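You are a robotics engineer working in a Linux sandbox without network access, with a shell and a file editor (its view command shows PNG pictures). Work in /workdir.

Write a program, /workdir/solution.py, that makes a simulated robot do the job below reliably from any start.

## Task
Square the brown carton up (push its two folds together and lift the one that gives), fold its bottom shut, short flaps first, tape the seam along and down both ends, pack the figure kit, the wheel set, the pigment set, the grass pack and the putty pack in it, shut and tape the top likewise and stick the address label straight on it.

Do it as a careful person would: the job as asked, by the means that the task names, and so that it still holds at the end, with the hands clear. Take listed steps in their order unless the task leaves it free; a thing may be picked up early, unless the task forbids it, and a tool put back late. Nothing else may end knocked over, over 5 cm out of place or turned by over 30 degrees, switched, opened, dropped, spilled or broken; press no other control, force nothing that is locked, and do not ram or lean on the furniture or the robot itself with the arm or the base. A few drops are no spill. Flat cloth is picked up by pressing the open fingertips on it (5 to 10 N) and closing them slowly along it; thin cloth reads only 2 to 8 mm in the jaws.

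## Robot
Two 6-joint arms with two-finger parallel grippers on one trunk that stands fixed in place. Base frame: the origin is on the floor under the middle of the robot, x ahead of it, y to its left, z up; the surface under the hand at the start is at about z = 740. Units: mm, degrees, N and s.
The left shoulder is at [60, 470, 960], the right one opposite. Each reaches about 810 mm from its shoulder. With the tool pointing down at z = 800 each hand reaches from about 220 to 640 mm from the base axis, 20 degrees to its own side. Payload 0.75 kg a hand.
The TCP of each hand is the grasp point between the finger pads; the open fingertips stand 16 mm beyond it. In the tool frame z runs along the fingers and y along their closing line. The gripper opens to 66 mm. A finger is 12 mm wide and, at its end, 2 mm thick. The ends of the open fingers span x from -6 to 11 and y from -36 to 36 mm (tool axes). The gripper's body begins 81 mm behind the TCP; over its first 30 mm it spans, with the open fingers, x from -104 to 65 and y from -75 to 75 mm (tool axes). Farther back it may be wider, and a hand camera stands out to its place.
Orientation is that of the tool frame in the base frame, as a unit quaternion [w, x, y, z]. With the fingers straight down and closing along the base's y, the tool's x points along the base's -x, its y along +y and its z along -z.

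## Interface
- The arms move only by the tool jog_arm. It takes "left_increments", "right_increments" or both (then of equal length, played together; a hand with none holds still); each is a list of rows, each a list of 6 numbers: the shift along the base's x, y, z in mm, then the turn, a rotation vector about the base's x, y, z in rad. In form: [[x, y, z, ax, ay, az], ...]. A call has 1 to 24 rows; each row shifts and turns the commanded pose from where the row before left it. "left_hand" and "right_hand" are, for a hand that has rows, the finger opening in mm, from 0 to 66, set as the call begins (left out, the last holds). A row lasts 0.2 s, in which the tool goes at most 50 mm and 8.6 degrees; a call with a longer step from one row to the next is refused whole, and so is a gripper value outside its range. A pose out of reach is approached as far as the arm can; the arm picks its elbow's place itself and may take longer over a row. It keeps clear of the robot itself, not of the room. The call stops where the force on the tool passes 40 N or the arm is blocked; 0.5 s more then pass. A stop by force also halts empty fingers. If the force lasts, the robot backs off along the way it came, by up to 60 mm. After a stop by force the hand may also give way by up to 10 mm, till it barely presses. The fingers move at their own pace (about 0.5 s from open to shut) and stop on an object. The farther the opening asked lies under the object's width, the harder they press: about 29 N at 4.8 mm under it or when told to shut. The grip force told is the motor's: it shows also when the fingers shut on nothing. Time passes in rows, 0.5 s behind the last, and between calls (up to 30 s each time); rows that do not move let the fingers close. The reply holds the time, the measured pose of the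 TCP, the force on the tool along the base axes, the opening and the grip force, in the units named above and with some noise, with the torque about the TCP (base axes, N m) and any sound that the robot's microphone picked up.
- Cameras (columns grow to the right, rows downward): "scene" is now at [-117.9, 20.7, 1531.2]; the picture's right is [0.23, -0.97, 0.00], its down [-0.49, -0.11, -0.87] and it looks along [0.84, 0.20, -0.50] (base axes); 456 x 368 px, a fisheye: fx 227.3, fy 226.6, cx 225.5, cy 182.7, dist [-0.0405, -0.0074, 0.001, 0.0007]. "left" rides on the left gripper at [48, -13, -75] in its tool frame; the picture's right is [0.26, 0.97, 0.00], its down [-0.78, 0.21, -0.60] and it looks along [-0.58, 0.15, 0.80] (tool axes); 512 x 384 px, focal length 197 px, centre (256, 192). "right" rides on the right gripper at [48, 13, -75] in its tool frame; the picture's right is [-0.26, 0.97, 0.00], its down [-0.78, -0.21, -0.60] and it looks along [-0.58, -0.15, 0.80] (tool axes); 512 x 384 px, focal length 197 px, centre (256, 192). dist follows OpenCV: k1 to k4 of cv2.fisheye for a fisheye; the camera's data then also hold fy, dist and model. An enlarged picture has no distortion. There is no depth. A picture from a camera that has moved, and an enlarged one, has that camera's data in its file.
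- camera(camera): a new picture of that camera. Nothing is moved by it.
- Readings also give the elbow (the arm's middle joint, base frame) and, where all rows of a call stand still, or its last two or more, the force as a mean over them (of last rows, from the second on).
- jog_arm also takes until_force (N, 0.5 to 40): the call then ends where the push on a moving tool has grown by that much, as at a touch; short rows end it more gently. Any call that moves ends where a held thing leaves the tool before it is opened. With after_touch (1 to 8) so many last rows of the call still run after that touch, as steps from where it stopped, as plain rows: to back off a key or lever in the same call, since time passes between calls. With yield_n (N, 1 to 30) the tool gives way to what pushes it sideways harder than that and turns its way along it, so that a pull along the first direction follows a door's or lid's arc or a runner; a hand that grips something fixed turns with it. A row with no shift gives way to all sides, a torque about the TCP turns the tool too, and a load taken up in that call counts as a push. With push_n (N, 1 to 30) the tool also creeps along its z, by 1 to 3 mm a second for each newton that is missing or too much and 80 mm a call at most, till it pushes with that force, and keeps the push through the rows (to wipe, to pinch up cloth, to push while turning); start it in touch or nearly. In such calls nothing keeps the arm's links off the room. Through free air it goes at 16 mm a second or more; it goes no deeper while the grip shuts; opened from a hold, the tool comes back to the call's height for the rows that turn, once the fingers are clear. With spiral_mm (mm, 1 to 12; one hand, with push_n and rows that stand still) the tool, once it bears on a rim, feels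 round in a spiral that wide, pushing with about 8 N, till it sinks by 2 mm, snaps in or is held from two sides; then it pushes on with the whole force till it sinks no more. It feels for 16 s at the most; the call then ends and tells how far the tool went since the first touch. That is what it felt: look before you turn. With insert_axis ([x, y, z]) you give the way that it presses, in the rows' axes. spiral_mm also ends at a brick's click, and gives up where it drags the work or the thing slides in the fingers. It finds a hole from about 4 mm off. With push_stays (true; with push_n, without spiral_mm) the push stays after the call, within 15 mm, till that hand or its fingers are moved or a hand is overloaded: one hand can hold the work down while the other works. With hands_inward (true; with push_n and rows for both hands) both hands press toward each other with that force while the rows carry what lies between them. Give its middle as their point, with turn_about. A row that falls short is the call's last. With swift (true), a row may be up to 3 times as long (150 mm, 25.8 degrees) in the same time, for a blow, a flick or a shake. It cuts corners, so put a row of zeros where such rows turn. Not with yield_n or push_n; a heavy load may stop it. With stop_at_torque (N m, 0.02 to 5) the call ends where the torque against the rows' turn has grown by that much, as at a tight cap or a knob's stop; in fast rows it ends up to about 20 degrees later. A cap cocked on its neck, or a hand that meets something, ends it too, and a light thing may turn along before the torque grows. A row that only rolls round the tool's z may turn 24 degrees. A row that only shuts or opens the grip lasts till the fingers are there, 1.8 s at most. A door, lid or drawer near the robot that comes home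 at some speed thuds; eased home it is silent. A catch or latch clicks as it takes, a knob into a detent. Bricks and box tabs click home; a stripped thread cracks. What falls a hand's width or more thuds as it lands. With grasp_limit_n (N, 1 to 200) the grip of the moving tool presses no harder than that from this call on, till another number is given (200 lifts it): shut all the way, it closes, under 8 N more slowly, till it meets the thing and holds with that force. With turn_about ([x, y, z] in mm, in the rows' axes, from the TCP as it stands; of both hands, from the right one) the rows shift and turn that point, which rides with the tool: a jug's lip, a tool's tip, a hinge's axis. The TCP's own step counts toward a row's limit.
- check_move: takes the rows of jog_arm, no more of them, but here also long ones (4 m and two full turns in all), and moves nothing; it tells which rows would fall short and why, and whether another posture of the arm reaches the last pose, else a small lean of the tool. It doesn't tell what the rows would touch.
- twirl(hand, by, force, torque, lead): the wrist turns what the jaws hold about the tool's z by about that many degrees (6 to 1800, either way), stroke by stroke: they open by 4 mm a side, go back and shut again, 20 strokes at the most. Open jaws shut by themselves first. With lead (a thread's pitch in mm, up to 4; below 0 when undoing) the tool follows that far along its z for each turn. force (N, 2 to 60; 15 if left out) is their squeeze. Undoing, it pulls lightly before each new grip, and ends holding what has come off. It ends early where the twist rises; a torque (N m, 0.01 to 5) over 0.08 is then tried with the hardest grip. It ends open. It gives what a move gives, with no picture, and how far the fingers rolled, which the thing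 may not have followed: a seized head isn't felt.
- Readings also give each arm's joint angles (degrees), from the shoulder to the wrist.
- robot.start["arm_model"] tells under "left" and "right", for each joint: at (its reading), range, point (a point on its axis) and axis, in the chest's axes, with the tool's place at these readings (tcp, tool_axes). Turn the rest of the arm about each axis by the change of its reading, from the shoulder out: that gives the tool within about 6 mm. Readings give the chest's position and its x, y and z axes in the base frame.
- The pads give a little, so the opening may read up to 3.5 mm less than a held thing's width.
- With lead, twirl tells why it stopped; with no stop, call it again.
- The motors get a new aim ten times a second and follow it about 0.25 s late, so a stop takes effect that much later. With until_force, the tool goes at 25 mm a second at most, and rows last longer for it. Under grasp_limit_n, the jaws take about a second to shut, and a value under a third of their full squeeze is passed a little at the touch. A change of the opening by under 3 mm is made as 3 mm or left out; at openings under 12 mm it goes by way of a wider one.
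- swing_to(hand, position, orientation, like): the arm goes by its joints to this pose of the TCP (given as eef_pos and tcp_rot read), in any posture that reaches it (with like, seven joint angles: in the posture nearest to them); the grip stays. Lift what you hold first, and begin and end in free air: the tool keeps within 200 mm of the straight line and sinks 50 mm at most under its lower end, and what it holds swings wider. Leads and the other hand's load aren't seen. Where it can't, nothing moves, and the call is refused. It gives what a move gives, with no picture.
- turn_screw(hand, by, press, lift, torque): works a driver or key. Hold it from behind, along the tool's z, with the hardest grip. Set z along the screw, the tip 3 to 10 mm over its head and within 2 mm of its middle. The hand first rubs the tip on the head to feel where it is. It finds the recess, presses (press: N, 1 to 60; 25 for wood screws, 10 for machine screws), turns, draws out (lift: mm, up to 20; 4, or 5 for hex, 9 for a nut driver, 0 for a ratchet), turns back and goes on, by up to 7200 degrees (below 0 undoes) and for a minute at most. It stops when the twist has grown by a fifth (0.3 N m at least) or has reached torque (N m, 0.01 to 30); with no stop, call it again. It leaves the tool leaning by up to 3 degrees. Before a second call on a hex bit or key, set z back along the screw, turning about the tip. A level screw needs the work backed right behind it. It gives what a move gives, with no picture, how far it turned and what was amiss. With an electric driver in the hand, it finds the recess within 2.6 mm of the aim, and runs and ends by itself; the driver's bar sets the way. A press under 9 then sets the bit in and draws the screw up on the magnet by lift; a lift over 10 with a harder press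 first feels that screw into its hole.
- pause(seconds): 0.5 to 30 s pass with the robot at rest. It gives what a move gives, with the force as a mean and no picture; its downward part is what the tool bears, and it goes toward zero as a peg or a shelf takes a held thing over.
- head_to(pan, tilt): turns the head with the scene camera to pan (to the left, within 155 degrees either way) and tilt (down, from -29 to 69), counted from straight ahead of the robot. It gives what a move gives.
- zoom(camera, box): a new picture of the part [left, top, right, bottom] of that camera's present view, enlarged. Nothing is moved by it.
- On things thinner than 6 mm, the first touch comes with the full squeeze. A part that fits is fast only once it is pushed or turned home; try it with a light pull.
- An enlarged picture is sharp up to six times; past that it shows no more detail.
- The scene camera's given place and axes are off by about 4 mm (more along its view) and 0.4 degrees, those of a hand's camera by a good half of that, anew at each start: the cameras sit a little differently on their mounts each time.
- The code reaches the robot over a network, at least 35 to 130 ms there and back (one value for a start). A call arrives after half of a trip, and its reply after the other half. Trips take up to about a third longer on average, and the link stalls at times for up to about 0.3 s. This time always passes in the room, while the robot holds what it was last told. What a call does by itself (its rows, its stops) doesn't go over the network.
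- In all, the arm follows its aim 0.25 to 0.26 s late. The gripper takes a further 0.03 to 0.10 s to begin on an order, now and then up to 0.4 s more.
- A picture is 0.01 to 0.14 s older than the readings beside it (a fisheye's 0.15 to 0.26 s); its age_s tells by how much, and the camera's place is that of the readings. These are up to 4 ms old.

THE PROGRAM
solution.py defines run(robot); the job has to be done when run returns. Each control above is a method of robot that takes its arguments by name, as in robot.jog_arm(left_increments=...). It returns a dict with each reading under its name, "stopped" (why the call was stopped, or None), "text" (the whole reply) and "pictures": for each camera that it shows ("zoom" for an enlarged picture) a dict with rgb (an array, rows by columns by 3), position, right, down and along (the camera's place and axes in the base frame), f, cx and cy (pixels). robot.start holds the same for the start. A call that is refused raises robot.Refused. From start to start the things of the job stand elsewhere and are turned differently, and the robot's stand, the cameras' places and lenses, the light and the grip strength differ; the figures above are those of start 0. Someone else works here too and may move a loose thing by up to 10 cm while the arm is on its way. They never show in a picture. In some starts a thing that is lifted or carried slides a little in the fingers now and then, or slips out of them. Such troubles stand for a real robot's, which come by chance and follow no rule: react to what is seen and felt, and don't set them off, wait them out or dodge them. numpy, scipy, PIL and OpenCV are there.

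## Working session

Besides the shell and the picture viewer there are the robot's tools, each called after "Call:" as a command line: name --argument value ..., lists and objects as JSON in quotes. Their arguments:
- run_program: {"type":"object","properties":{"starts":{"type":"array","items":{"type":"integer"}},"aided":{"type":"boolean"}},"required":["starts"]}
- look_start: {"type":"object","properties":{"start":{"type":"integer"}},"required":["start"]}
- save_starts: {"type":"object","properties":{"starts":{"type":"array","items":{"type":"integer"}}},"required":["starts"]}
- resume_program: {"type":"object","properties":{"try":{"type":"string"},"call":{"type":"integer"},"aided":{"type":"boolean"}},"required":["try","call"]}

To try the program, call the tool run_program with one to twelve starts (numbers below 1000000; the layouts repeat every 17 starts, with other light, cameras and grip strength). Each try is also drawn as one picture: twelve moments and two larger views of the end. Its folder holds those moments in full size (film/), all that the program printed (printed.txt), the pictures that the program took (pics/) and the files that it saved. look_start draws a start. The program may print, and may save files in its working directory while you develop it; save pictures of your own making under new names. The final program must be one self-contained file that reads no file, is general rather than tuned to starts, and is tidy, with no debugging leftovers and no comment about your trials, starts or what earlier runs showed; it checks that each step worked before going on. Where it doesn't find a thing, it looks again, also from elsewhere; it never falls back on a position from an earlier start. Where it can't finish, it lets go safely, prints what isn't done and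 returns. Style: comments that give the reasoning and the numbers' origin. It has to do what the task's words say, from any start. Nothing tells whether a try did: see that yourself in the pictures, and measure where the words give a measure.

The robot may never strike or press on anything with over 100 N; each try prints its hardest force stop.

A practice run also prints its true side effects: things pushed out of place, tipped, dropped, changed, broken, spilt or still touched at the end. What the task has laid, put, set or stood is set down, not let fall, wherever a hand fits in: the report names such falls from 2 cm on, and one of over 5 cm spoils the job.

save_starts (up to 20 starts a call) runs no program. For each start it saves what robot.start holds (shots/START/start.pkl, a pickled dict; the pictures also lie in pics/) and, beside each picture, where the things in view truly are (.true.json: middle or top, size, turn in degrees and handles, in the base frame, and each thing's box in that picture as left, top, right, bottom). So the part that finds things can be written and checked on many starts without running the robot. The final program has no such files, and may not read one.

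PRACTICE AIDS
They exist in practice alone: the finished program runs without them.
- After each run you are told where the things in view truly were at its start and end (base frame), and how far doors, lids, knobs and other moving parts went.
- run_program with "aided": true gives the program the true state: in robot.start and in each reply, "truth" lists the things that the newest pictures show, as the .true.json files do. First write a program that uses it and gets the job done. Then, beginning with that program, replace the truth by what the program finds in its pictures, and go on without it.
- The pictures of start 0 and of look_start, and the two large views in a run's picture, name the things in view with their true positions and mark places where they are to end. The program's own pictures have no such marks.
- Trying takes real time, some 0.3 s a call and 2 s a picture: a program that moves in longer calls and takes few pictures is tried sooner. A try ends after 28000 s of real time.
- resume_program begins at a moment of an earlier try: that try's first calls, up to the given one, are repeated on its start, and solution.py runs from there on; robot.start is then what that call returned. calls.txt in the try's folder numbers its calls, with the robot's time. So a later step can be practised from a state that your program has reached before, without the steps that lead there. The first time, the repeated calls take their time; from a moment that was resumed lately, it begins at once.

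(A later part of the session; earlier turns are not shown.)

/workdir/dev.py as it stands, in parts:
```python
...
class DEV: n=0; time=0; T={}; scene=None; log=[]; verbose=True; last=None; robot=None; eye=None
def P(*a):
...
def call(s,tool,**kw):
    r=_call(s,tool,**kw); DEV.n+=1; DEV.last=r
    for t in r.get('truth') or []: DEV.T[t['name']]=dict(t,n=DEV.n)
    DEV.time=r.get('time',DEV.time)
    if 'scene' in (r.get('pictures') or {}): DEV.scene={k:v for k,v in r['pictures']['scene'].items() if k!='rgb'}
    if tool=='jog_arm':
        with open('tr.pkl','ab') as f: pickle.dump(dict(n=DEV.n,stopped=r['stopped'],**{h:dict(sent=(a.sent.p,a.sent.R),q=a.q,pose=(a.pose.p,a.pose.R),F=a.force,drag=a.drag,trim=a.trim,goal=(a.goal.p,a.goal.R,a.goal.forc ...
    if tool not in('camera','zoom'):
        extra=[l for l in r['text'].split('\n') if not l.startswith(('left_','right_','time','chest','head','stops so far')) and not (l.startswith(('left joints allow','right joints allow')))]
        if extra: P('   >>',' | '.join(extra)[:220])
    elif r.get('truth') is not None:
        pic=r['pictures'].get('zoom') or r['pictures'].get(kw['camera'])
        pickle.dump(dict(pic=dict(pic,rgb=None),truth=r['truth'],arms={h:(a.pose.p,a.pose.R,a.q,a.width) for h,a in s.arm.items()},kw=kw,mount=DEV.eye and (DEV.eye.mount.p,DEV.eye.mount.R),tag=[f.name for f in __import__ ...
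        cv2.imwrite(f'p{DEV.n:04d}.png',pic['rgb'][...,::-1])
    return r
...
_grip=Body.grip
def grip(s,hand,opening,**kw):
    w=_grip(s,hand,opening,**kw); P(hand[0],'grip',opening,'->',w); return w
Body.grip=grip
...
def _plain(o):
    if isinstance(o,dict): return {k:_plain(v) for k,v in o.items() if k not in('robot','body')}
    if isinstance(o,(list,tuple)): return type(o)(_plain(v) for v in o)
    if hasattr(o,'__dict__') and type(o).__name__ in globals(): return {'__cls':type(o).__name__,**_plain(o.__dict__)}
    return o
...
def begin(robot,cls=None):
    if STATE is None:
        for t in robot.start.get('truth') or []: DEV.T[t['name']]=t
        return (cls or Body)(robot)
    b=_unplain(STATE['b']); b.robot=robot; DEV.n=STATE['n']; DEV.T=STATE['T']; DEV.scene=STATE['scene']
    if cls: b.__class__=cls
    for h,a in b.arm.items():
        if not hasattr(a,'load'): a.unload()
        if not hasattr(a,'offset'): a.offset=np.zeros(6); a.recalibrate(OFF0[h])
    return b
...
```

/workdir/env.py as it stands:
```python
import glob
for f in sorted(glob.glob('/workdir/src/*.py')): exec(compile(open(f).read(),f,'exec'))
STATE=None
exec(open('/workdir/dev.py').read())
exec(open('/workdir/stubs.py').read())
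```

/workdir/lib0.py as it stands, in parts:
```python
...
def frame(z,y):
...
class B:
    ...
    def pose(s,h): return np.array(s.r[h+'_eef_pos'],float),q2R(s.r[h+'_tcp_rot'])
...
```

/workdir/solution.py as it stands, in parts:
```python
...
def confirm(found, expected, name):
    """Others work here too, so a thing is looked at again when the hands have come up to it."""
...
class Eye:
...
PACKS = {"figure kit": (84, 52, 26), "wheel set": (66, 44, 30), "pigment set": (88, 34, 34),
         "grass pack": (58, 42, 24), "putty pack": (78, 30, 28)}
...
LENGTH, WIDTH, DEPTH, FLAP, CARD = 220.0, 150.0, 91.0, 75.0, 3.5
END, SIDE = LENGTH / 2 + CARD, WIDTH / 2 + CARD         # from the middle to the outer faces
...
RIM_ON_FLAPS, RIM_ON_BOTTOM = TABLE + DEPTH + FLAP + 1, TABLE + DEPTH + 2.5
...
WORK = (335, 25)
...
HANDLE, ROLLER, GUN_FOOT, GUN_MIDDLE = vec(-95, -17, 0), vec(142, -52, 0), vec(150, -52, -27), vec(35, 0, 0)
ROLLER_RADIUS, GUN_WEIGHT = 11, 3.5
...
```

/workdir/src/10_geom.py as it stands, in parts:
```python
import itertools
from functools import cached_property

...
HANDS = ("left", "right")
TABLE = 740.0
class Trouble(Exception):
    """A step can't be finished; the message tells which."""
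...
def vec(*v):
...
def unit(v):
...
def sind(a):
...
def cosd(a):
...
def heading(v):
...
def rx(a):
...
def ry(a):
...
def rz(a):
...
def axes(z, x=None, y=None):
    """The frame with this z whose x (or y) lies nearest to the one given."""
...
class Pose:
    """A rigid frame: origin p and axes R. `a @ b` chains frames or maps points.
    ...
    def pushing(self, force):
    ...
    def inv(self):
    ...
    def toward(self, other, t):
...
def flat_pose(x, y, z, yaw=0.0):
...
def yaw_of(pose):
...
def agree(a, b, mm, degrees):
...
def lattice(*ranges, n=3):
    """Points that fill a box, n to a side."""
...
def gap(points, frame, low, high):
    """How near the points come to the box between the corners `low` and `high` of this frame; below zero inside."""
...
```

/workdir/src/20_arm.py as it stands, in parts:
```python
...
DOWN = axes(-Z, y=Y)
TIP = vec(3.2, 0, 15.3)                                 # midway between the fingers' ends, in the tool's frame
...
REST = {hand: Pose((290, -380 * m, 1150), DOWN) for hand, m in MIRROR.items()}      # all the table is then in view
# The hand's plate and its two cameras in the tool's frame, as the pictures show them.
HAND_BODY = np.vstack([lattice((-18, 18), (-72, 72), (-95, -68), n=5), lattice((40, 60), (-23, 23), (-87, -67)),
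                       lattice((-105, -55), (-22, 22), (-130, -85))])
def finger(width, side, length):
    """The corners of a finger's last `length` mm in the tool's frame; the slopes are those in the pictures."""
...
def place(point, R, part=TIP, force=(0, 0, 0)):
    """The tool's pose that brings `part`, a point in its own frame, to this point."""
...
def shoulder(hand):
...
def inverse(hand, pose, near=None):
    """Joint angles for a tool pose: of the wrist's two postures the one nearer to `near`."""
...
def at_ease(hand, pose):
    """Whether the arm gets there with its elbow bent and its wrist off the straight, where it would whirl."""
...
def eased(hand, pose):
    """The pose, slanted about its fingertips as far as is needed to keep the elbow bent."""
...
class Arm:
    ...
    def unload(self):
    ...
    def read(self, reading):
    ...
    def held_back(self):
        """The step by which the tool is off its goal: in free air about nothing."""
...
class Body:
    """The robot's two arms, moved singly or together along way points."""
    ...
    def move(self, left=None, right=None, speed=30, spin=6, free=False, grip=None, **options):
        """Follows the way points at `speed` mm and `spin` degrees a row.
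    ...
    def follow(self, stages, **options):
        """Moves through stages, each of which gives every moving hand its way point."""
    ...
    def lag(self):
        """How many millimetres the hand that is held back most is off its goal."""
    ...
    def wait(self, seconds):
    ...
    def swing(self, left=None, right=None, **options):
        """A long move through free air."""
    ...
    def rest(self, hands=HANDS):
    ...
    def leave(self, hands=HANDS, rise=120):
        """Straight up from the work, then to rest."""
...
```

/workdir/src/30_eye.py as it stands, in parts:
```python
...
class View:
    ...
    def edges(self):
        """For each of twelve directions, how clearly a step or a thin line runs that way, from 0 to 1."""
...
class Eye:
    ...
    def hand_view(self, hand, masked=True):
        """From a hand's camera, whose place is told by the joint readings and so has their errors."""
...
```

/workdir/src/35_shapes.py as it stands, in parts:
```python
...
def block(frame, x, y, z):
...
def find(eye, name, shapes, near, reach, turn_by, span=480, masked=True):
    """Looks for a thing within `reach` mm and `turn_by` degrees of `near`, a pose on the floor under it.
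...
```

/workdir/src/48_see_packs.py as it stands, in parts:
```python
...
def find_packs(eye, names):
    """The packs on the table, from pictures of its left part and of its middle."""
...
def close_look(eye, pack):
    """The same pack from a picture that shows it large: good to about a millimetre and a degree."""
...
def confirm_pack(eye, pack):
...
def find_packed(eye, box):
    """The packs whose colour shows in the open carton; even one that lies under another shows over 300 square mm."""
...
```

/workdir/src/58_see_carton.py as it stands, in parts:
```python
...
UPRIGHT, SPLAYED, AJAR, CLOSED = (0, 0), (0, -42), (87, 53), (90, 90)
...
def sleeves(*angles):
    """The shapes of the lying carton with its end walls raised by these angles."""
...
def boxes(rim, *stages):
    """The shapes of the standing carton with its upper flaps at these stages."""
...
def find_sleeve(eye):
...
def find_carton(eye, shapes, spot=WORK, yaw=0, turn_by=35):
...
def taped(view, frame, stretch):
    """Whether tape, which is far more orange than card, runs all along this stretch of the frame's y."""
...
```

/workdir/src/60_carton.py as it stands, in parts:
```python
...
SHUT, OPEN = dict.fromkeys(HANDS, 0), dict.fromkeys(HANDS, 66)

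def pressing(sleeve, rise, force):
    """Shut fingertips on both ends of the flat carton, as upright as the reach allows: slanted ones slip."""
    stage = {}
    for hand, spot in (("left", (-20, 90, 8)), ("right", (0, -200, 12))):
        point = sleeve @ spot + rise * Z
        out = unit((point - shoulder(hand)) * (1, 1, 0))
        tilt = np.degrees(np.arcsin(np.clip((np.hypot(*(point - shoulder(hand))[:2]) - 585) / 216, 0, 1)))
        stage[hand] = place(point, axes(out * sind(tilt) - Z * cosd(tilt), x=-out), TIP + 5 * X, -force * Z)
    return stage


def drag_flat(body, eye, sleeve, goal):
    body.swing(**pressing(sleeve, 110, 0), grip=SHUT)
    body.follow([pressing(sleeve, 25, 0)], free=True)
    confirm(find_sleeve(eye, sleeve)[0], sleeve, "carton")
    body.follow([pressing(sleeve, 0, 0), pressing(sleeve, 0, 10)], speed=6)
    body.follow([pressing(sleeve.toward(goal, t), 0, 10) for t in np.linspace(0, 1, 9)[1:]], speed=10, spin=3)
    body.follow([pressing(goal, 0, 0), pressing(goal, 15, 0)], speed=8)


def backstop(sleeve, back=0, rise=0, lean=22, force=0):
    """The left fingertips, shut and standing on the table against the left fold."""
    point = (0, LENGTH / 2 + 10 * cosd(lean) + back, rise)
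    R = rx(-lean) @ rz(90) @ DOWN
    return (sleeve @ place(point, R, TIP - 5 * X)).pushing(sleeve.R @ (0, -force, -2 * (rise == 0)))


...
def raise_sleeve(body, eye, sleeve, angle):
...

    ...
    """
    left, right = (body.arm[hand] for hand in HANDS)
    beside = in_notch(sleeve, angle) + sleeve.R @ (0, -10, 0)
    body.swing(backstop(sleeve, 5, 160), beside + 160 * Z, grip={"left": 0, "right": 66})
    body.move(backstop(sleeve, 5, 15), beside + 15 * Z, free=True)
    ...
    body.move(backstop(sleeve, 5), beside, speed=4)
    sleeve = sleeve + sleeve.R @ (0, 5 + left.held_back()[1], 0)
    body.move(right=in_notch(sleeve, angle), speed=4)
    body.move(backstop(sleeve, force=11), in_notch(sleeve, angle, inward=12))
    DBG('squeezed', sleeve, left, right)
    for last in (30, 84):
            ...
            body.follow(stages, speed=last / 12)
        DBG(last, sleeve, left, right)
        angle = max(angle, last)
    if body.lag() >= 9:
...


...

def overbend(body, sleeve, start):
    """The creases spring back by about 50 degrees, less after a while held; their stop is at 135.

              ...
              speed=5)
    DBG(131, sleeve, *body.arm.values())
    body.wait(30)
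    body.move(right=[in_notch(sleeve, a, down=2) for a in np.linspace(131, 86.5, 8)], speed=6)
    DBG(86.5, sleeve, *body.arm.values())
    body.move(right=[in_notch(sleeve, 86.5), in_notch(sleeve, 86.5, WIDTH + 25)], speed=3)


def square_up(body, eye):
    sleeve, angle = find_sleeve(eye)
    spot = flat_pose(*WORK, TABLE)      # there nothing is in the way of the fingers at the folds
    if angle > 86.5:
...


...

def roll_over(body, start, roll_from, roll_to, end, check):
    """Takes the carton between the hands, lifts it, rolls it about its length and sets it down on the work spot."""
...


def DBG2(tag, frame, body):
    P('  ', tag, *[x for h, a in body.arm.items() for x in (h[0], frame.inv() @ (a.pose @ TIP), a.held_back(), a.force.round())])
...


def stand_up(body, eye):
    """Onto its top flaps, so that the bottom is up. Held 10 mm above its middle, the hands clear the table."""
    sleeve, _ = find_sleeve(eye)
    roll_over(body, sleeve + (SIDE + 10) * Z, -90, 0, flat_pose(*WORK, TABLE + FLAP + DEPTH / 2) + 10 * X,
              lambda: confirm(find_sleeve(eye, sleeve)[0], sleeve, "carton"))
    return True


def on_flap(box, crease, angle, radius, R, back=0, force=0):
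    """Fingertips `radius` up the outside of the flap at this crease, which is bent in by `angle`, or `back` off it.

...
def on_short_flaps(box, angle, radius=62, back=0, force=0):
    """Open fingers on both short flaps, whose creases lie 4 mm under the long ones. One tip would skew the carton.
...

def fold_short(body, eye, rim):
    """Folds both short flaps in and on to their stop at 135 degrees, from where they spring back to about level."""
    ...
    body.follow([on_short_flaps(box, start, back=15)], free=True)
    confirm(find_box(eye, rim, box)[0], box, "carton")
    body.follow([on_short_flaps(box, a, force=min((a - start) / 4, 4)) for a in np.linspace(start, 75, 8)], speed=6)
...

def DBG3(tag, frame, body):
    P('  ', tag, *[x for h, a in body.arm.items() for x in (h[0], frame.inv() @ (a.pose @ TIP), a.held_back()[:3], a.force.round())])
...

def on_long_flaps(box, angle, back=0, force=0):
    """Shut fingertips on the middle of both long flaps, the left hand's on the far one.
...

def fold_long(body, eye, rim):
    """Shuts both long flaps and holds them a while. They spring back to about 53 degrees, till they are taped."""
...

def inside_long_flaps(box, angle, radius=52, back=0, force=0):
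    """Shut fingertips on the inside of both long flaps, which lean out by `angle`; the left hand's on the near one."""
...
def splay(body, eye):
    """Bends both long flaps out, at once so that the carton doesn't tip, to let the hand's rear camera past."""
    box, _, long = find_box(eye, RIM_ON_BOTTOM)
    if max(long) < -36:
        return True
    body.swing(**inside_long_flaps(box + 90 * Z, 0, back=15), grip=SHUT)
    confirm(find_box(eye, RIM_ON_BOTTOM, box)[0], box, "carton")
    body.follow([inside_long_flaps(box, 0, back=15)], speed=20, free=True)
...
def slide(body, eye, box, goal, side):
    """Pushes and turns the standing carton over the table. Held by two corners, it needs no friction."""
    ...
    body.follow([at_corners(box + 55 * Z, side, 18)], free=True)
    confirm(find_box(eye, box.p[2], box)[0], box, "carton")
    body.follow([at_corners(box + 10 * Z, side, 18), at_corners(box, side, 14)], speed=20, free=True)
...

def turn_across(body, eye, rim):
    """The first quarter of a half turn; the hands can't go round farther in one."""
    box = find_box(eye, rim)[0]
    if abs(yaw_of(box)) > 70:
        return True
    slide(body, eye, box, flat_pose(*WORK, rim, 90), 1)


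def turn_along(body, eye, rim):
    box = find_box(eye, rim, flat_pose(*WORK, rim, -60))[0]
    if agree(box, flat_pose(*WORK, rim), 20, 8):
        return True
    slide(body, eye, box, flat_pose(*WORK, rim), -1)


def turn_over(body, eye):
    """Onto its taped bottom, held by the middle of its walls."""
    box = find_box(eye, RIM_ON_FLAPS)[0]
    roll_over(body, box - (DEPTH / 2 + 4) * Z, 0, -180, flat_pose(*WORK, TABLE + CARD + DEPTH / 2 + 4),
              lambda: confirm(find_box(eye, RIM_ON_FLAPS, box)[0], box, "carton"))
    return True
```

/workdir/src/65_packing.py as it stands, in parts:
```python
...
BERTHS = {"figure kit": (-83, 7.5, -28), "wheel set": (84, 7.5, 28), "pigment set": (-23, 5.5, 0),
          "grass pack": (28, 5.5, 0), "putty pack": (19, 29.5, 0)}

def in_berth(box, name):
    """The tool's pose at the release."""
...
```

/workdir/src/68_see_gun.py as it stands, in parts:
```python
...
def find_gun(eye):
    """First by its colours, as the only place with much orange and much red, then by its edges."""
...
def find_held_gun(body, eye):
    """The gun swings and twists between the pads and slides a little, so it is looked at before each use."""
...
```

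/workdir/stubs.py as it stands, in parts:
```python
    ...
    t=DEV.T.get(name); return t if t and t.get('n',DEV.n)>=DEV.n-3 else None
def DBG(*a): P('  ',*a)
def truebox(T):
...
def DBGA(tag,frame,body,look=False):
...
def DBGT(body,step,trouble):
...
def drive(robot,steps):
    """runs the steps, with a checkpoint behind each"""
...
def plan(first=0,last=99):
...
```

```bash
cd /workdir; cat > src/50_packs.py <<'E'
# ---------------------------------------------------------------- handling the packs

# Where packs wait while the carton is made: left of all that work, and far enough apart for the fingers.
WAITING = [(545, 610), (425, 560), (545, 490), (425, 440), (545, 370), (425, 680)]
HAND_OVER = [(300, 150), (275, 125)]        # both hands reach these
PACK_GRIP = 12                      # N: holds a pack of 100 g many times over and doesn't crush it
PACKING_PITCH = 14                  # the hand's rear camera then passes above the carton's rim
HOVER = 80                          # from this height the hand doesn't hide the pack


def pack_opening(pack):
    return min(66, pack.size[1] + 18)


def pack_grip(pack, flip, pitch, roll):
    """The tool's pose in the pack's frame. The tips go 13 mm deep, or less where the lower one would meet the table."""
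    depth = min(13, pack.size[2] - 3 - (pack_opening(pack) / 2 + 1.5) * abs(sind(roll)))
    return place(-depth * Z, rz(flip) @ rx(roll) @ ry(-pitch) @ DOWN)


def obstacles(eye, pack, others):
    """Boxes (frame, low corner, high corner) that a hand at this pack has to keep off."""
    feeder = (eye.feeder, (-57, -60, -75), (86, 60, 0))
    leaflet = (Pose(), (max(550, pack.p[0] + 60), -999, 0), (999, -60, 1100))
    return [feeder, leaflet, PLATE] + [(other, other.low, other.high) for other in others]


def choose_grip(pack, boxes, hands=HANDS, pitches=(PACKING_PITCH, 0, 22, 30, 38, -14, -22, -30, -38)):
    """The hand and the grip (flip, pitch, roll) that reach this pack with the least slant and the most room.

    Pitch is about the closing line and keeps the pads flat on the pack, so it costs less than roll.
    """
    outline = np.vstack([HAND_BODY] + [finger(pack_opening(pack), s, d) for s in (1, -1) for d in (12, 25, 40, 60)])
    options = []
    for grip in itertools.product((0, 180), pitches, (0, 8, -8, 14, -14, 19, -19, 24, -24)):
        local = pack_grip(pack, *grip)
        tool = pack @ local
        bite = -(local @ TIP)[2] - pack.size[1] / 2 * abs(np.tan(np.radians(grip[2])))     # of the upper finger
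        for hand in hands:
            if bite > 4 and at_ease(hand, tool) and at_ease(hand, tool + HOVER * Z):
                room = min(gap(tool @ outline, *box) for box in boxes)
                cost = abs(grip[2]) + 0.3 * abs(grip[1] - PACKING_PITCH) + 0.03 * abs(inverse(hand, tool)[5])
                options.append((cost + 5 * max(0, 12 - room) + 50 * (hand == "right"), hand, grip))
    return min(options)[1:] if options else (None, None)


def check_hold(body, hand, pack):
    if not pack.size[1] - 8 < body.arm[hand].width < pack.size[1] + 6:
        raise Trouble(f"the {pack.name} isn't in the fingers")


def pick_pack(body, eye, pack, hand, grip):
    """Takes the pack and lifts it over its neighbours."""
    arm, tool = body.arm[hand], pack @ pack_grip(pack, *grip)
    body.swing(**{hand: tool + HOVER * Z}, grip={hand: pack_opening(pack)})
    confirm_pack(eye, pack)
    body.move(**{hand: tool + 25 * Z}, speed=20, free=True)
    confirm_pack(eye, pack)
    body.move(**{hand: tool}, speed=8)
    if arm.held_back()[2] > 5:
        raise Trouble(f"a finger has landed on the {pack.name}")
    body.grip(hand, 0, rows=8, grasp_limit_n=PACK_GRIP)
    check_hold(body, hand, pack)
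    arm.put_down = lambda: set_down(body, hand, pack, tool, max(HOVER, arm.pose.p[2] - tool.p[2] + 20))
    body.move(**{hand: tool + 52 * Z}, speed=15)
    check_hold(body, hand, pack)


def set_down(body, hand, pack, tool, height):
    body.swing(**{hand: tool + height * Z})
    check_hold(body, hand, pack)
    body.move(**{hand: tool + 12 * Z}, speed=15, free=True)
    body.move(**{hand: tool}, speed=5)
    body.release(hand, pack_opening(pack))
    body.move(**{hand: tool + HOVER * Z}, speed=20)


def set_aside(body, eye, pack, others, boxes):
    """Moves one pack to a free waiting place or, from the right hand's side, to where the left can take it."""
    hand, grip = choose_grip(pack, boxes)
    if hand is None:
        raise Trouble(f"the {pack.name} lies out of reach")
    spots = [spot for spot in (WAITING if hand == "left" else HAND_OVER)
             if all(np.hypot(*(spot - other.p[:2])) > 90 for other in others)]
    local = pack_grip(pack, 0, grip[1], 0)      # once it is lifted, a pack lies square between the pads
    ends = [flat_pose(*spot, pack.p[2], yaw) @ local for spot in spots for yaw in sorted(range(-165, 181, 15), key=abs)]
    end = next((e for e in ends if at_ease(hand, e) and at_ease(hand, e + HOVER * Z)), None)
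    if end is None:
        raise Trouble(f"there is no free place for the {pack.name}")
    pick_pack(body, eye, pack, hand, grip)
    lifted = body.arm[hand].goal
    if lifted.p[0] > 450 and lifted.p[1] < 200:     # first back from the label feeder
        way = lifted + 70 * unit((shoulder(hand) - lifted.p) * (1, 1, 0))
        if hand == "right":                         # this one has to pass in front of it
            way = flat_pose(390, -220, pack.p[2] + 52, 60) @ local
        body.swing(**{hand: way})
    set_down(body, hand, pack, end, 52)
    body.rest([hand])


def clear_packs(body, eye):
    """Squaring and turning the carton need the whole middle of the table, so the packs wait at the side."""
    eye.feeder = eye.feeder or find_label(eye)
    *others, pack = sorted(find_packs(eye, PACKS).values(), key=lambda pack: (pack.p[1] < 340, pack.p[1]))
    if pack.p[1] >= 340:
        return True
    pack = close_look(eye, pack)
    set_aside(body, eye, pack, others, obstacles(eye, pack, others))
E
python3 - <<'E'
import re
def sub(f,*pairs):
    s=open('/workdir/src/'+f).read()
    for a,b in pairs:
        assert a in s,(f,a)
        s=s.replace(a,b)
    open('/workdir/src/'+f,'w').write(s)
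def cut(f,a,b,new):
    s=open('/workdir/src/'+f).read(); i=s.index(a); j=s.index(b,i) if b else len(s)
    open('/workdir/src/'+f,'w').write(s[:i]+new+s[j:])
sub('20_arm.py',("# The hand's plate and its two","PLATE = Pose(), (-999, -999, 0), (176 + 16, 999, 833 + 16)      # the trunk's; the robot keeps its hands 25 mm off it\n# The hand's plate and its two"))
s=open('/workdir/src/20_arm.py').read()
s+='''
    def release(self, hand, opening):
        self.arm[hand].put_down = None
        self.grip(hand, opening, grasp_limit_n=200)
'''
open('/workdir/src/20_arm.py','w').write(s)
f='60_carton.py'
cut(f,"def pressing","def backstop",'''def pressing(sleeve, spots, rise, force):
    """Shut fingertips on both ends of the flat carton, as upright as the reach allows: slanted ones slip."""
    stage = {}
    for hand, spot in zip(HANDS, spots):
        point = sleeve @ spot + rise * Z
        out = unit((point - shoulder(hand)) * (1, 1, 0))
        tilt = np.degrees(np.arcsin(np.clip((np.hypot(*(point - shoulder(hand))[:2]) - 585) / 216, 0, 1)))
        stage[hand] = place(point, axes(out * sind(tilt) - Z * cosd(tilt), x=-out), TIP + 5 * X, -force * Z)
    return stage


def drag_flat(body, eye, sleeve, goal):
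    # Each hand stays 285 mm ahead, to clear the trunk's plate.
    spots = [spot + X * max(0, 285 - (sleeve @ spot)[0]) / sleeve.R[0, 0] for spot in (vec(-20, 90, 8), vec(0, -200, 12))]
    body.swing(**pressing(sleeve, spots, 110, 0), grip=SHUT)
    body.follow([pressing(sleeve, spots, 25, 0)], free=True)
    confirm(eye, sleeve, 640)
    body.follow([pressing(sleeve, spots, 0, force) for force in (0, 10)], speed=6)
    body.follow([pressing(sleeve.toward(goal, t), spots, 0, 10) for t in np.linspace(0, 1, 9)[1:]], speed=10, spin=3)
    body.follow([pressing(goal, spots, rise, 0) for rise in (0, 15)], speed=8)


''')
cut(f,"def DBG(","def overbend","")
cut(f,"def DBG2(","def stand_up","")
cut(f,"def DBG3(","def on_long_flaps","")
sub(f,('''    confirm(find_sleeve(eye, sleeve)[0], sleeve, "carton")
    body.move(backstop(sleeve, 5), beside''','''    confirm(eye, sleeve, 640)
    body.move(backstop(sleeve, 5), beside'''),
 ("DBG('squeezed', sleeve, left, right)","DBGA('squeezed', sleeve, body)"),("DBG(last, sleeve, left, right)","DBGA(last, sleeve, body)"),
 ("    DBG(131, sleeve, *body.arm.values())\n",""),("    DBG(86.5, sleeve, *body.arm.values())\n",""),
 ("    left, right = (body.arm[hand] for hand in HANDS)\n",""),("5 + left.held_back()[1]",'5 + body.arm["left"].held_back()[1]'),
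 ("    sleeve, angle = find_sleeve(eye)\n    spot = flat_pose(*WORK, TABLE)      #","    sleeve = find_sleeve(eye)\n    angle, spot = sleeve.state, flat_pose(*WORK, TABLE)     #"),
 ("def roll_over(body, start, roll_from, roll_to, end, check):","def roll_over(body, eye, carton, start, roll_from, roll_to, end):"),
 ("    check()\n","    confirm(eye, carton)\n"),("DBG2(","DBGA("),("DBG3(","DBGA("),
 ('confirm(find_box(eye, rim, box)[0], box, "carton")','confirm(eye, box)'),
 ('confirm(find_box(eye, box.p[2], box)[0], box, "carton")','confirm(eye, box)'),
 ('confirm(find_box(eye, RIM_ON_BOTTOM, box)[0], box, "carton")','confirm(eye, box)'),
 ('''    box, _, long = find_box(eye, RIM_ON_BOTTOM)
    if max(long) < -36:''','''    box = find_carton(eye, boxes(RIM_ON_BOTTOM, UPRIGHT, (0, -20), SPLAYED))
    if box.state == SPLAYED:'''))
cut(f,"def stand_up","def on_flap",'''def stand_up(body, eye):
    """Onto its top flaps, so that the bottom is up. Held 10 mm above its middle, the hands clear the table."""
    carton = find_carton(eye, sleeves(86, 89, 92) | boxes(RIM_ON_FLAPS, UPRIGHT))
    if carton.state == UPRIGHT:
        return True
    roll_over(body, eye, carton, carton + (SIDE + 10) * Z, -90, 0, flat_pose(*WORK, TABLE + FLAP + DEPTH / 2) + 10 * X)


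''')
cut(f,"def fold_short","def on_long_flaps",'''def fold_short(body, eye, box):
    """Folds both short flaps in and on to their stop at 135 degrees.

    The longer they are held there, the less they spring back; under 82 degrees the long flaps would jam on their edges.
    """
    body.swing(**on_short_flaps(box + 90 * Z, 0, back=25), grip=OPEN)
    body.follow([on_short_flaps(box, 0, back=15)], free=True)
    confirm(eye, box)
    body.follow([on_short_flaps(box, a, force=min(a / 4, 4)) for a in np.linspace(0, 75, 8)], speed=6)
    deep = [on_short_flaps(box, a, 30, force=8) for a in (85, 95, 105, 115, 125, 132)]
    body.follow([on_short_flaps(box, 80, 30, force=4)] + deep, speed=4)
    DBGA(134, box, body, True)
    for _ in range(2):
        body.wait(30)
    body.follow([on_short_flaps(box, a, 30) for a in (120, 105, 90, 75, 60)], speed=5)
    body.leave()


''')
cut(f,"def fold_long","def inside_long_flaps",'''def fold_long(body, eye, box):
    """Shuts both long flaps and holds them a while. They spring back to about 53 degrees, till they are taped."""
    start = min(box.state[1], 0)
    body.swing(**on_long_flaps(box + 90 * Z, start, 15), grip=SHUT)
    body.follow([on_long_flaps(box, start, 12)], free=True)
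    confirm(eye, box)
    for begin, end in ((start, 28), (28, 38), (38, 48)):
        body.follow([on_long_flaps(box, a, force=min((a - start) / 5, 6)) for a in np.linspace(begin, end, 4)], speed=6)
        DBGA(end, box, body)
        if body.lag() > 12:
            body.follow([on_long_flaps(box, 15, 10)], speed=6)
            raise Trouble("the long flaps jam on the short ones")
    body.follow([on_long_flaps(box, a, force=7) for a in (60, 75, 90)], speed=5)
    DBGA(90, box, body, True)
    body.wait(25)
    body.follow([on_long_flaps(box, a) for a in (75, 60, 45)] + [on_long_flaps(box, 45, 15)], speed=8)
    body.leave()


def fold_flaps(body, eye, rim):
    long = SPLAYED[1] * (rim == RIM_ON_BOTTOM)
    shapes = boxes(rim, (0, long), (50, long), (85, long), (85, 10), AJAR)
    box = find_carton(eye, shapes)
    if box.state == AJAR:
        return True
    fold_short(body, eye, box)
    box = find_carton(eye, shapes)
    if box.state[0] < 80:
        raise Trouble("the short flaps have sprung back")
    fold_long(body, eye, box)


''')
cut(f,"def turn_across",None,'''def turn_across(body, eye, rim):
    """The first quarter of a half turn; the hands can't go round farther in one."""
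    box = find_carton(eye, boxes(rim, CLOSED), yaw=45, turn_by=80)
    if yaw_of(box) > 70:
        return True
    slide(body, eye, box, flat_pose(*WORK, rim, 90), 1)


def turn_along(body, eye, rim):
    box = find_carton(eye, boxes(rim, CLOSED), yaw=-45, turn_by=80)
    if agree(box, flat_pose(*WORK, rim), 20, 8):
        return True
    slide(body, eye, box, flat_pose(*WORK, rim), -1)


def turn_over(body, eye):
    """Onto its taped bottom, held by the middle of its walls."""
    box = find_carton(eye, boxes(RIM_ON_FLAPS, CLOSED) | boxes(RIM_ON_BOTTOM, UPRIGHT))
    if box.state == UPRIGHT:
        return True
    roll_over(body, eye, box, box - (DEPTH / 2 + 4) * Z, 0, -180, flat_pose(*WORK, TABLE + CARD + DEPTH / 2 + 4))
''')
cut('65_packing.py',"def in_berth",None,'''def in_berth(box, pack):
    """The tool's pose at the release."""
    (along, bed, roll), (_, width, height) = BERTHS[pack.name], pack.size
    edge = vec(0, -np.sign(roll) * width / 2, -height)
    berth = place(vec(16, along, TABLE + bed + height - RIM_ON_BOTTOM) + edge, rx(roll), edge)
    return box @ berth @ pack_grip(pack, 0, PACKING_PITCH, 0)


def pack_next(body, eye):
    box = find_carton(eye, boxes(RIM_ON_BOTTOM, SPLAYED))
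    inside = find_packed(eye, box)
    if len(inside) == len(PACKS):
        return True
    pack, *others = find_packs(eye, [name for name in PACKS if name not in inside]).values()
    pack = close_look(eye, pack)
    room = obstacles(eye, pack, others) + [(box, (-SIDE - 50, -END, -DEPTH), (SIDE + 50, END, FLAP))]
    hand, grip = choose_grip(pack, room, ["left"], [PACKING_PITCH])
    if hand is None:
        return set_aside(body, eye, pack, others, room)
    pick_pack(body, eye, pack, hand, grip)
    arm, tool = body.arm[hand], in_berth(box, pack)
    inward = -0.25 * BERTHS[pack.name][0] * box.R[:, 1]
    high = RIM_ON_BOTTOM + FLAP + 60
    above = tool + inward + (high - tool.p[2]) * Z
    body.move(left=eased(hand, arm.goal + (high - arm.goal.p[2]) * Z), speed=25)
    body.swing(left=above)
    check_hold(body, hand, pack)
    confirm(eye, box)
    body.move(left=tool + inward + 55 * Z, speed=20, free=True)
    arm.put_down = None         # from here on it is best left in the carton
    body.move(left=[tool + 10 * Z, tool], speed=6)
    DBGA('berth', box, body)
    body.release(hand, min(66, pack.size[1] + 7))
    body.move(left=[tool - 25 * tool.R[:, 2], tool + inward + 55 * Z], speed=8)
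    body.move(left=above, speed=25)
    body.rest([hand])
''')
E
cat > src/70_tape.py <<'E'
# ---------------------------------------------------------------- taping

GUN_READY = Pose((370, -370, 1090), rx(15) @ ry(26) @ DOWN)       # the gun then hangs clear of everything


def on_handle(gun):
    return Pose(gun @ HANDLE + 8 * Z, axes(-Z, y=gun.R[:, 1]))


def check_gun(body):
    if not 16 < body.arm["right"].width < 30:       # the handle reads 22 mm
        raise Trouble("the tape gun isn't in the fingers")


def take_gun(body, eye, gun):
    """The gun lies on its side. Lifted by the handle, it swings down between the pads till it hangs nearly straight."""
    arm, tool = body.arm["right"], on_handle(gun)
    body.swing(right=tool + 150 * Z, grip={"right": 50})
    body.move(right=tool + 40 * Z, free=True)
    confirm(eye, gun)
    body.move(right=tool, speed=10)
    body.grip("right", 0, rows=5, grasp_limit_n=200)
    check_gun(body)
    eye.gun_home = eye.gun_home or gun      # should it fall, it still belongs here
    arm.put_down = lambda: put_gun_back(body, eye)
    arm.load = GUN_WEIGHT * Z, vec(-55, 17, 118)
    body.move(right=[tool + gun.R @ way for way in ((20, 0, 112), (80, 0, 212), (100, 30, 312))], speed=15)
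    body.move(right=GUN_READY, spin=4, free=True)


def put_gun_back(body, eye):
    """Stands the gun on its roller's end where that lay, and lowers the handle on an arc about it."""
    arm, gun = body.arm["right"], eye.gun_home
    tool = on_handle(gun)
    body.move(right=GUN_READY, speed=20, spin=4, free=True)
    body.move(right=tool + gun.R @ (140, 0, 292), speed=20, spin=4, free=True)
    check_gun(body)
    foot = find_held_gun(body, eye) @ GUN_FOOT
    radius, hang = np.hypot(foot[0], foot[2]), heading((-foot[0], foot[2]))

    def leaning(angle, rise=-1):
        return place(gun @ (GUN_FOOT + 11 * X) + rise * Z, tool.R, vec(-radius * cosd(angle), foot[1], radius * sind(angle)))

    body.move(right=leaning(hang, 15), speed=15, free=True)
    body.move(right=leaning(hang, 2), speed=5)
    arm.unload()
    body.move(right=[leaning(a) for a in np.linspace(hang, 9, 9)], speed=10)
    body.release("right", 50)
    eye.gun_home = None
    body.leave(["right"])


def rolling(box, held, y, z, lean, push=(0, 0), aside=0):
    """The tool's pose that puts the roller's axle across the seam at y, z; the handle leans ahead, to the right."""
    R = rx(lean) @ ry(aside) @ axes(X, x=-Z)
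    return (box @ place((0, y, z), R, ROLLER) @ held.inv()).pushing(box.R @ (0, *push))


def holding_down(box, rise, force=0):
    """The left fingers on both long flaps near their left end, one each side of the seam."""
    return (box @ place((0, 90, CARD + rise), rx(-45) @ rz(90) @ DOWN)).pushing(-force * Z)


def backing(box, z, back=0, force=0):
    """The left fingers against the left wall, at the height where the gun presses on the right one."""
    return (box @ place((0, END + 3.5 + back, z), rx(-50) @ rz(90) @ DOWN)).pushing(-force * box.R[:, 1])


def tape_along(body, eye, box):
    """From just left of the middle along the seam to its right end. The tape only takes where the seam is shut."""
    arm, top = body.arm["right"], CARD + ROLLER_RADIUS
    check_gun(body)
    held = find_held_gun(body, eye)
    arm.contact, arm.load = held @ ROLLER, (GUN_WEIGHT * Z, held @ GUN_MIDDLE)
    body.swing(left=holding_down(box, 100) + 60 * Y, grip={"left": 56})
    body.move(left=holding_down(box, 60), free=True)
    confirm(eye, box)
    body.move(left=[holding_down(box, 40), holding_down(box, 6, 8), holding_down(box, 0, 15)], speed=5)
    body.move(right=[rolling(box, held, -184, 77, 26, aside=-10), rolling(box, held, -94, 78, 36, aside=-5),
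                     rolling(box, held, 26, top + 20, 39)], speed=20, spin=4, free=True)
    check_gun(body)
    held = find_held_gun(body, eye)
    body.move(right=[rolling(box, held, 26, top, 39, (0, -f)) for f in (3, 10)], speed=5)
    DBGA('down', box, body)
    body.move(right=rolling(box, held, -99, top, 39, (-1, -10)), speed=5)
    DBGA('end', box, body)
    return held


def tape_down(body, eye, box, held):
    """On round the edge and two thirds down the wall, as the leaflet shows it; there the tape is cut."""
    top, wall = CARD + ROLLER_RADIUS, -END - ROLLER_RADIUS
    body.move(left=[holding_down(box, 0), holding_down(box, 25) + 45 * Y], speed=8)
    body.move(left=backing(box, -30, 12), free=True, grip={"left": 66})
    body.move(left=backing(box, -30), speed=4)
    body.move(right=[rolling(box, held, -104, top + 9, 43), rolling(box, held, wall - 6, top + 8, 56),
                     rolling(box, held, wall - 9, -6, 65)], speed=6, spin=3, free=True)
    check_gun(body)
    held = find_held_gun(body, eye)
    body.move(right=rolling(box, held, wall + 2, -6, 67), speed=4)
    DBGA('touch', box, body)
    # Pressed on the wall, the handle twists by 7.5 degrees between the pads, and the carton yields by 5 mm.
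    twisted = held @ place(HANDLE, rz(-7.5), HANDLE)
    body.follow([{"left": backing(box, z - 6, 0, 6), "right": rolling(box, twisted, wall + 5, z, 61, (6, 0))}
                 for z in (-24, -54)], speed=4, spin=2)
    DBGA('wall', box, body)
    # Tipped up, the gun bears on its blade, some 35 mm above the roller, and that cuts the tape.
    body.follow([{"left": backing(box, z, 0, 7), "right": rolling(box, twisted, wall + y, -56, lean, (7, 0))}
                 for lean, y, z in ((51, 6, -55), (44, 7, -40), (39, 2, -30), (35, -2, -27))], speed=5, spin=2)
    DBGA('cut', box, body)
    body.move(left=backing(box, -30, 15), speed=10,
              right=[rolling(box, held, wall - 18, -42, 39), rolling(box, held, wall - 63, -2, 33)])
    body.leave(["left"])


def wall_taped(body, eye, box):
    """The head can't see the end walls, so the right hand's camera looks."""
    body.swing(right=place(box @ (0, -END - 130, 20), rx(60) @ rz(90) @ DOWN), grip={"right": 66})
    view = eye.hand_view("right")
    body.rest(["right"])
    return taped(view, box @ Pose(-END * Y, rx(90)), range(-8, -48, -6))


def tape_right_half(body, eye, rim):
    """The gun can't start on the left wall within the arm's reach, so a seam is taped in two overlapping halves."""
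    box = find_carton(eye, boxes(rim, AJAR, CLOSED))
    if taped(eye.view(box.p, 320), box + CARD * Z, range(-104, 10, 8)) and wall_taped(body, eye, box):
        return True
    take_gun(body, eye, find_gun(eye))
    tape_down(body, eye, box, tape_along(body, eye, box))
    put_gun_back(body, eye)
E
cat > src/80_label.py <<'E'
# ---------------------------------------------------------------- the label

LABEL = block(Pose(), (-57, 57), (-38, 38), (-0.2, 0))      # x runs along it, away from the end that is pinched
FEEDER = block(Pose(), (-22, 83), (-59, 59), (-75, -0.3))   # under it
LABEL_BITE = vec(-44, 0, 0)
LABEL_SPOT = flat_pose(WORK[0] - 10, 205, RIM_ON_BOTTOM)
# As the leaflet shows it: on one flap, along the seam, in the middle of its length; 5 mm from the carton's edge.
LABEL_PLACE = flat_pose(-34, 0, 2, 90)


def find_label(eye):
    return find(eye, "label", {"on its feeder": (Pose((TABLE + 75) * Z), [LABEL, FEEDER])},
                flat_pose(585, -40, 0), 130, 45, masked=False)


def label_on(eye, spot, part):
    return find(eye, "label", {"on the carton": (Pose(), [part])}, spot, 30, 20, span=300)


def on_right_wall(box, back=0):
    return box @ place((0, -END - 3.5 - back, -50), rx(50) @ rz(-90) @ DOWN)


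def make_room(body, eye):
    """The hand has to come at the label low and from the work spot, so the carton is pushed to the left."""
    box = find_carton(eye, boxes(RIM_ON_BOTTOM, CLOSED), (WORK[0], 115))
    if box.p[1] > LABEL_SPOT.p[1] - 20:
        return True
    body.swing(right=on_right_wall(box, 50) + 100 * Z, grip={"right": 66})
    body.move(right=on_right_wall(box, 12), free=True)
    confirm(eye, box)
    body.move(right=on_right_wall(box), speed=5)
    body.move(right=[on_right_wall(box.toward(LABEL_SPOT, t)) for t in np.linspace(0, 1, 6)[1:]], speed=12)
    body.move(right=on_right_wall(LABEL_SPOT, 40) + 20 * Z, speed=15)
    body.leave(["right"])


def pinching(label, skew):
    """One finger over the label's near end and one under it; the hand's rear camera is on the right."""
    return label @ place(LABEL_BITE, rz(skew) @ ry(-68) @ rz(-90) @ DOWN)


def take_label(body, eye):
    """Draws the label off its feeder. Gives the frame of its pinched end in the tool's frame."""
    label = find_label(eye)
    skew = next((s for s in range(0, 41, 4) if at_ease("right", pinching(label, s) + 25 * Z)), None)
    if skew is None:
        raise Trouble("the label lies out of reach")
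    tool, back = pinching(label, skew), label.R @ rz(skew) @ -X
    body.swing(right=tool + 70 * back + 90 * Z, grip={"right": 24})
    body.move(right=tool + 35 * back + 5 * Z, free=True)
    confirm(eye, label)
    body.move(right=tool, speed=6)
    body.grip("right", 0, rows=5, grasp_limit_n=200)
    body.move(right=[tool + 4 * back + 15 * Z, tool + 16 * back + 35 * Z, tool + 36 * back + 65 * Z], speed=4)
    body.move(right=tool + 90 * back + 135 * Z, speed=12)
    return Pose(TIP, axes(Y, x=tool.R.T @ label.R[:, 0]))


def laying(spot, held, rise):
    """The pinched end slopes by 28 degrees, so that the finger under it stays off the carton."""
    return spot @ Pose(LABEL_BITE + rise * Z, ry(28)) @ held.inv()


def on_label(spot, along, rise=0, force=0):
    return (spot @ place((along, 0, rise), ry(20) @ DOWN)).pushing(-force * Z)


def lay_label(body, eye, spot, held):
    """Lays the label's free end on the carton, and anew while it lies askew; it doesn't stick till it is pressed."""
    aim = spot
    for _ in range(4):
        body.move(right=laying(aim, held, 85), speed=15, free=True)
        body.move(right=laying(aim, held, 10), speed=5)
        lies = label_on(eye, spot, block(Pose(), (-20, 57), (-38, 38), (-0.2, 0)))
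        if agree(lies, spot, 6, 2) and abs((spot.inv() @ lies.p)[1]) < 3:
            break
        aim = spot @ lies.inv() @ aim
    return aim


def stick_label(body, eye):
    box = find_carton(eye, boxes(RIM_ON_BOTTOM, CLOSED), LABEL_SPOT.p[:2])
    spot = box @ LABEL_PLACE
    view = eye.view(spot.p, 300)
    if view.read(spot @ lattice((-50, 50), (-34, 34), (0, 0), n=15), view.white).mean() > 0.3:
        return True
    held = take_label(body, eye)
    body.swing(right=eased("right", laying(spot, held, 115) - 40 * Y))
    confirm(eye, box)
    aim = lay_label(body, eye, spot, held)
    body.swing(left=on_label(spot, 30, 90), grip={"left": 44})
    body.move(left=on_label(spot, 30, 20), free=True)
    body.move(left=[on_label(spot, 30), on_label(spot, 30, force=8)], speed=5)
    body.release("right", 10)
    body.move(right=laying(aim, held, 10) - 25 * aim.R[:, 0], speed=4)
    body.move(right=laying(aim, held, 35) - 60 * aim.R[:, 0], speed=10)
    body.leave(["right"])
    for along in (46, 23, 0, -23, -46):
        body.move(left=[body.arm["left"].goal.pushing(0 * Z) + 14 * Z, on_label(spot, along, 14), on_label(spot, along),
                        on_label(spot, along, force=9)], speed=7)
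    body.leave(["left"])
    DBG('stuck', spot.inv() @ label_on(eye, spot, LABEL).p)
E
cat > src/90_run.py <<'E'
# ---------------------------------------------------------------- the job

def withdraw(body):
    """Puts down what is still held, lets go, and takes both hands up and back to rest."""
    for hand, arm in body.arm.items():
        put_down, arm.put_down = arm.put_down, None
        with suppress(Trouble):
            if put_down and arm.width > 16:
                put_down()
        arm.unload()
        with suppress(Trouble):
            body.release(hand, min(66, arm.width + 12))
    for _ in range(3):
        with suppress(Trouble):
            return body.leave()


def see_through(body, eye, rounds, step, *args):
    """Repeats a step, which begins by looking and says True once it sees its work done."""
    reason = "it doesn't stay so"
    for _ in range(rounds):
        try:
            if step(body, eye, *args):
                return
        except Trouble as trouble:
            DBGT(body, step, trouble)
            reason = trouble
            withdraw(body)
    raise Trouble(reason)


def calibrate(body, eye):
    return eye.calibrate()


def shutting(side, rim):
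    return [(f"fold the {side} flaps", 5, fold_flaps, rim), (f"tape half of the {side} seam", 7, tape_right_half, rim),
            ("turn the carton across", 4, turn_across, rim), ("turn it on", 4, turn_along, rim),
            (f"tape the rest of the {side} seam", 7, tape_right_half, rim)]


PLAN = [("calibrate the hands", 2, calibrate), ("clear the work spot", 16, clear_packs),
        ("square the carton up", 12, square_up), ("stand it up", 4, stand_up), *shutting("bottom", RIM_ON_FLAPS),
        ("turn it over", 4, turn_over), ("open its top wide", 4, splay), ("pack the five packs", 14, pack_next),
        *shutting("top", RIM_ON_BOTTOM), ("push the carton aside", 4, make_room), ("stick the label on", 4, stick_label)]


def run(robot):
    body = Body(robot)
    eye = Eye(body)
    for n, (_, *step) in enumerate(PLAN):
        try:
            see_through(body, eye, *step)
        except Trouble as trouble:
            print(f"Stopped, because {trouble}. Not done: " + "; ".join(task for task, *_ in PLAN[n:]) + ".")
            return
    print("The carton is packed, taped and labelled.")
E
sed -i 's/^from functools import cached_property/from contextlib import suppress\nfrom functools import cached_property/' src/10_geom.py
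python3 - <<'E'
s=open('/workdir/dev.py').read()
s=s.replace("    elif r.get('truth') is not None:\n","    else:\n").replace("truth=r['truth'],arms","truth=r.get('truth') or [],table=DEV.eye and DEV.eye.table,arms").replace("extract_stack()][-6:-1]","extract_stack()][-8:-1]")
s=s.replace("""    w=_grip(s,hand,opening,**kw); P(hand[0],'grip',opening,'->',w); return w""","""    w=_grip(s,hand,opening,**kw); DEV.verbose and P(hand[0],'grip',opening,'->',w); return w""")
s=s.replace("if k not in('robot','body')}","if k not in('robot','body','put_down','parts')}")
s=s.replace("        if not hasattr(a,'load'): a.unload()\n","        a.put_down=None\n")
open('/workdir/dev.py','w').write(s)
E
cat > e1.py <<'E'
def run(robot):
    DEV.verbose=False
    drive(robot,plan())
E
python3 mk.py e1.py; python3 -m pyflakes solution.py 2>/dev/null | head; python3 - <<'E'
import ast,builtins
t=ast.parse(open('/workdir/solution.py').read())
D={n.id for n in ast.walk(t) if isinstance(n,ast.Name) and isinstance(n.ctx,ast.Store)}|{n.name for n in ast.walk(t) if isinstance(n,(ast.FunctionDef,ast.ClassDef))}|{n.arg for n in ast.walk(t) if isinstance(n,ast.arg)}|{(a.asname or a.name) for n in ast.walk(t) if isinstance(n,(ast.Import,ast.ImportFrom)) for a in n.names}|{n.name for n in ast.walk(t) if isinstance(n,ast.ExceptHandler)}|set(dir(builtins))
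print({n.id for n in ast.walk(t) if isinstance(n,ast.Name)}-D)
E
```

```text
set()
```

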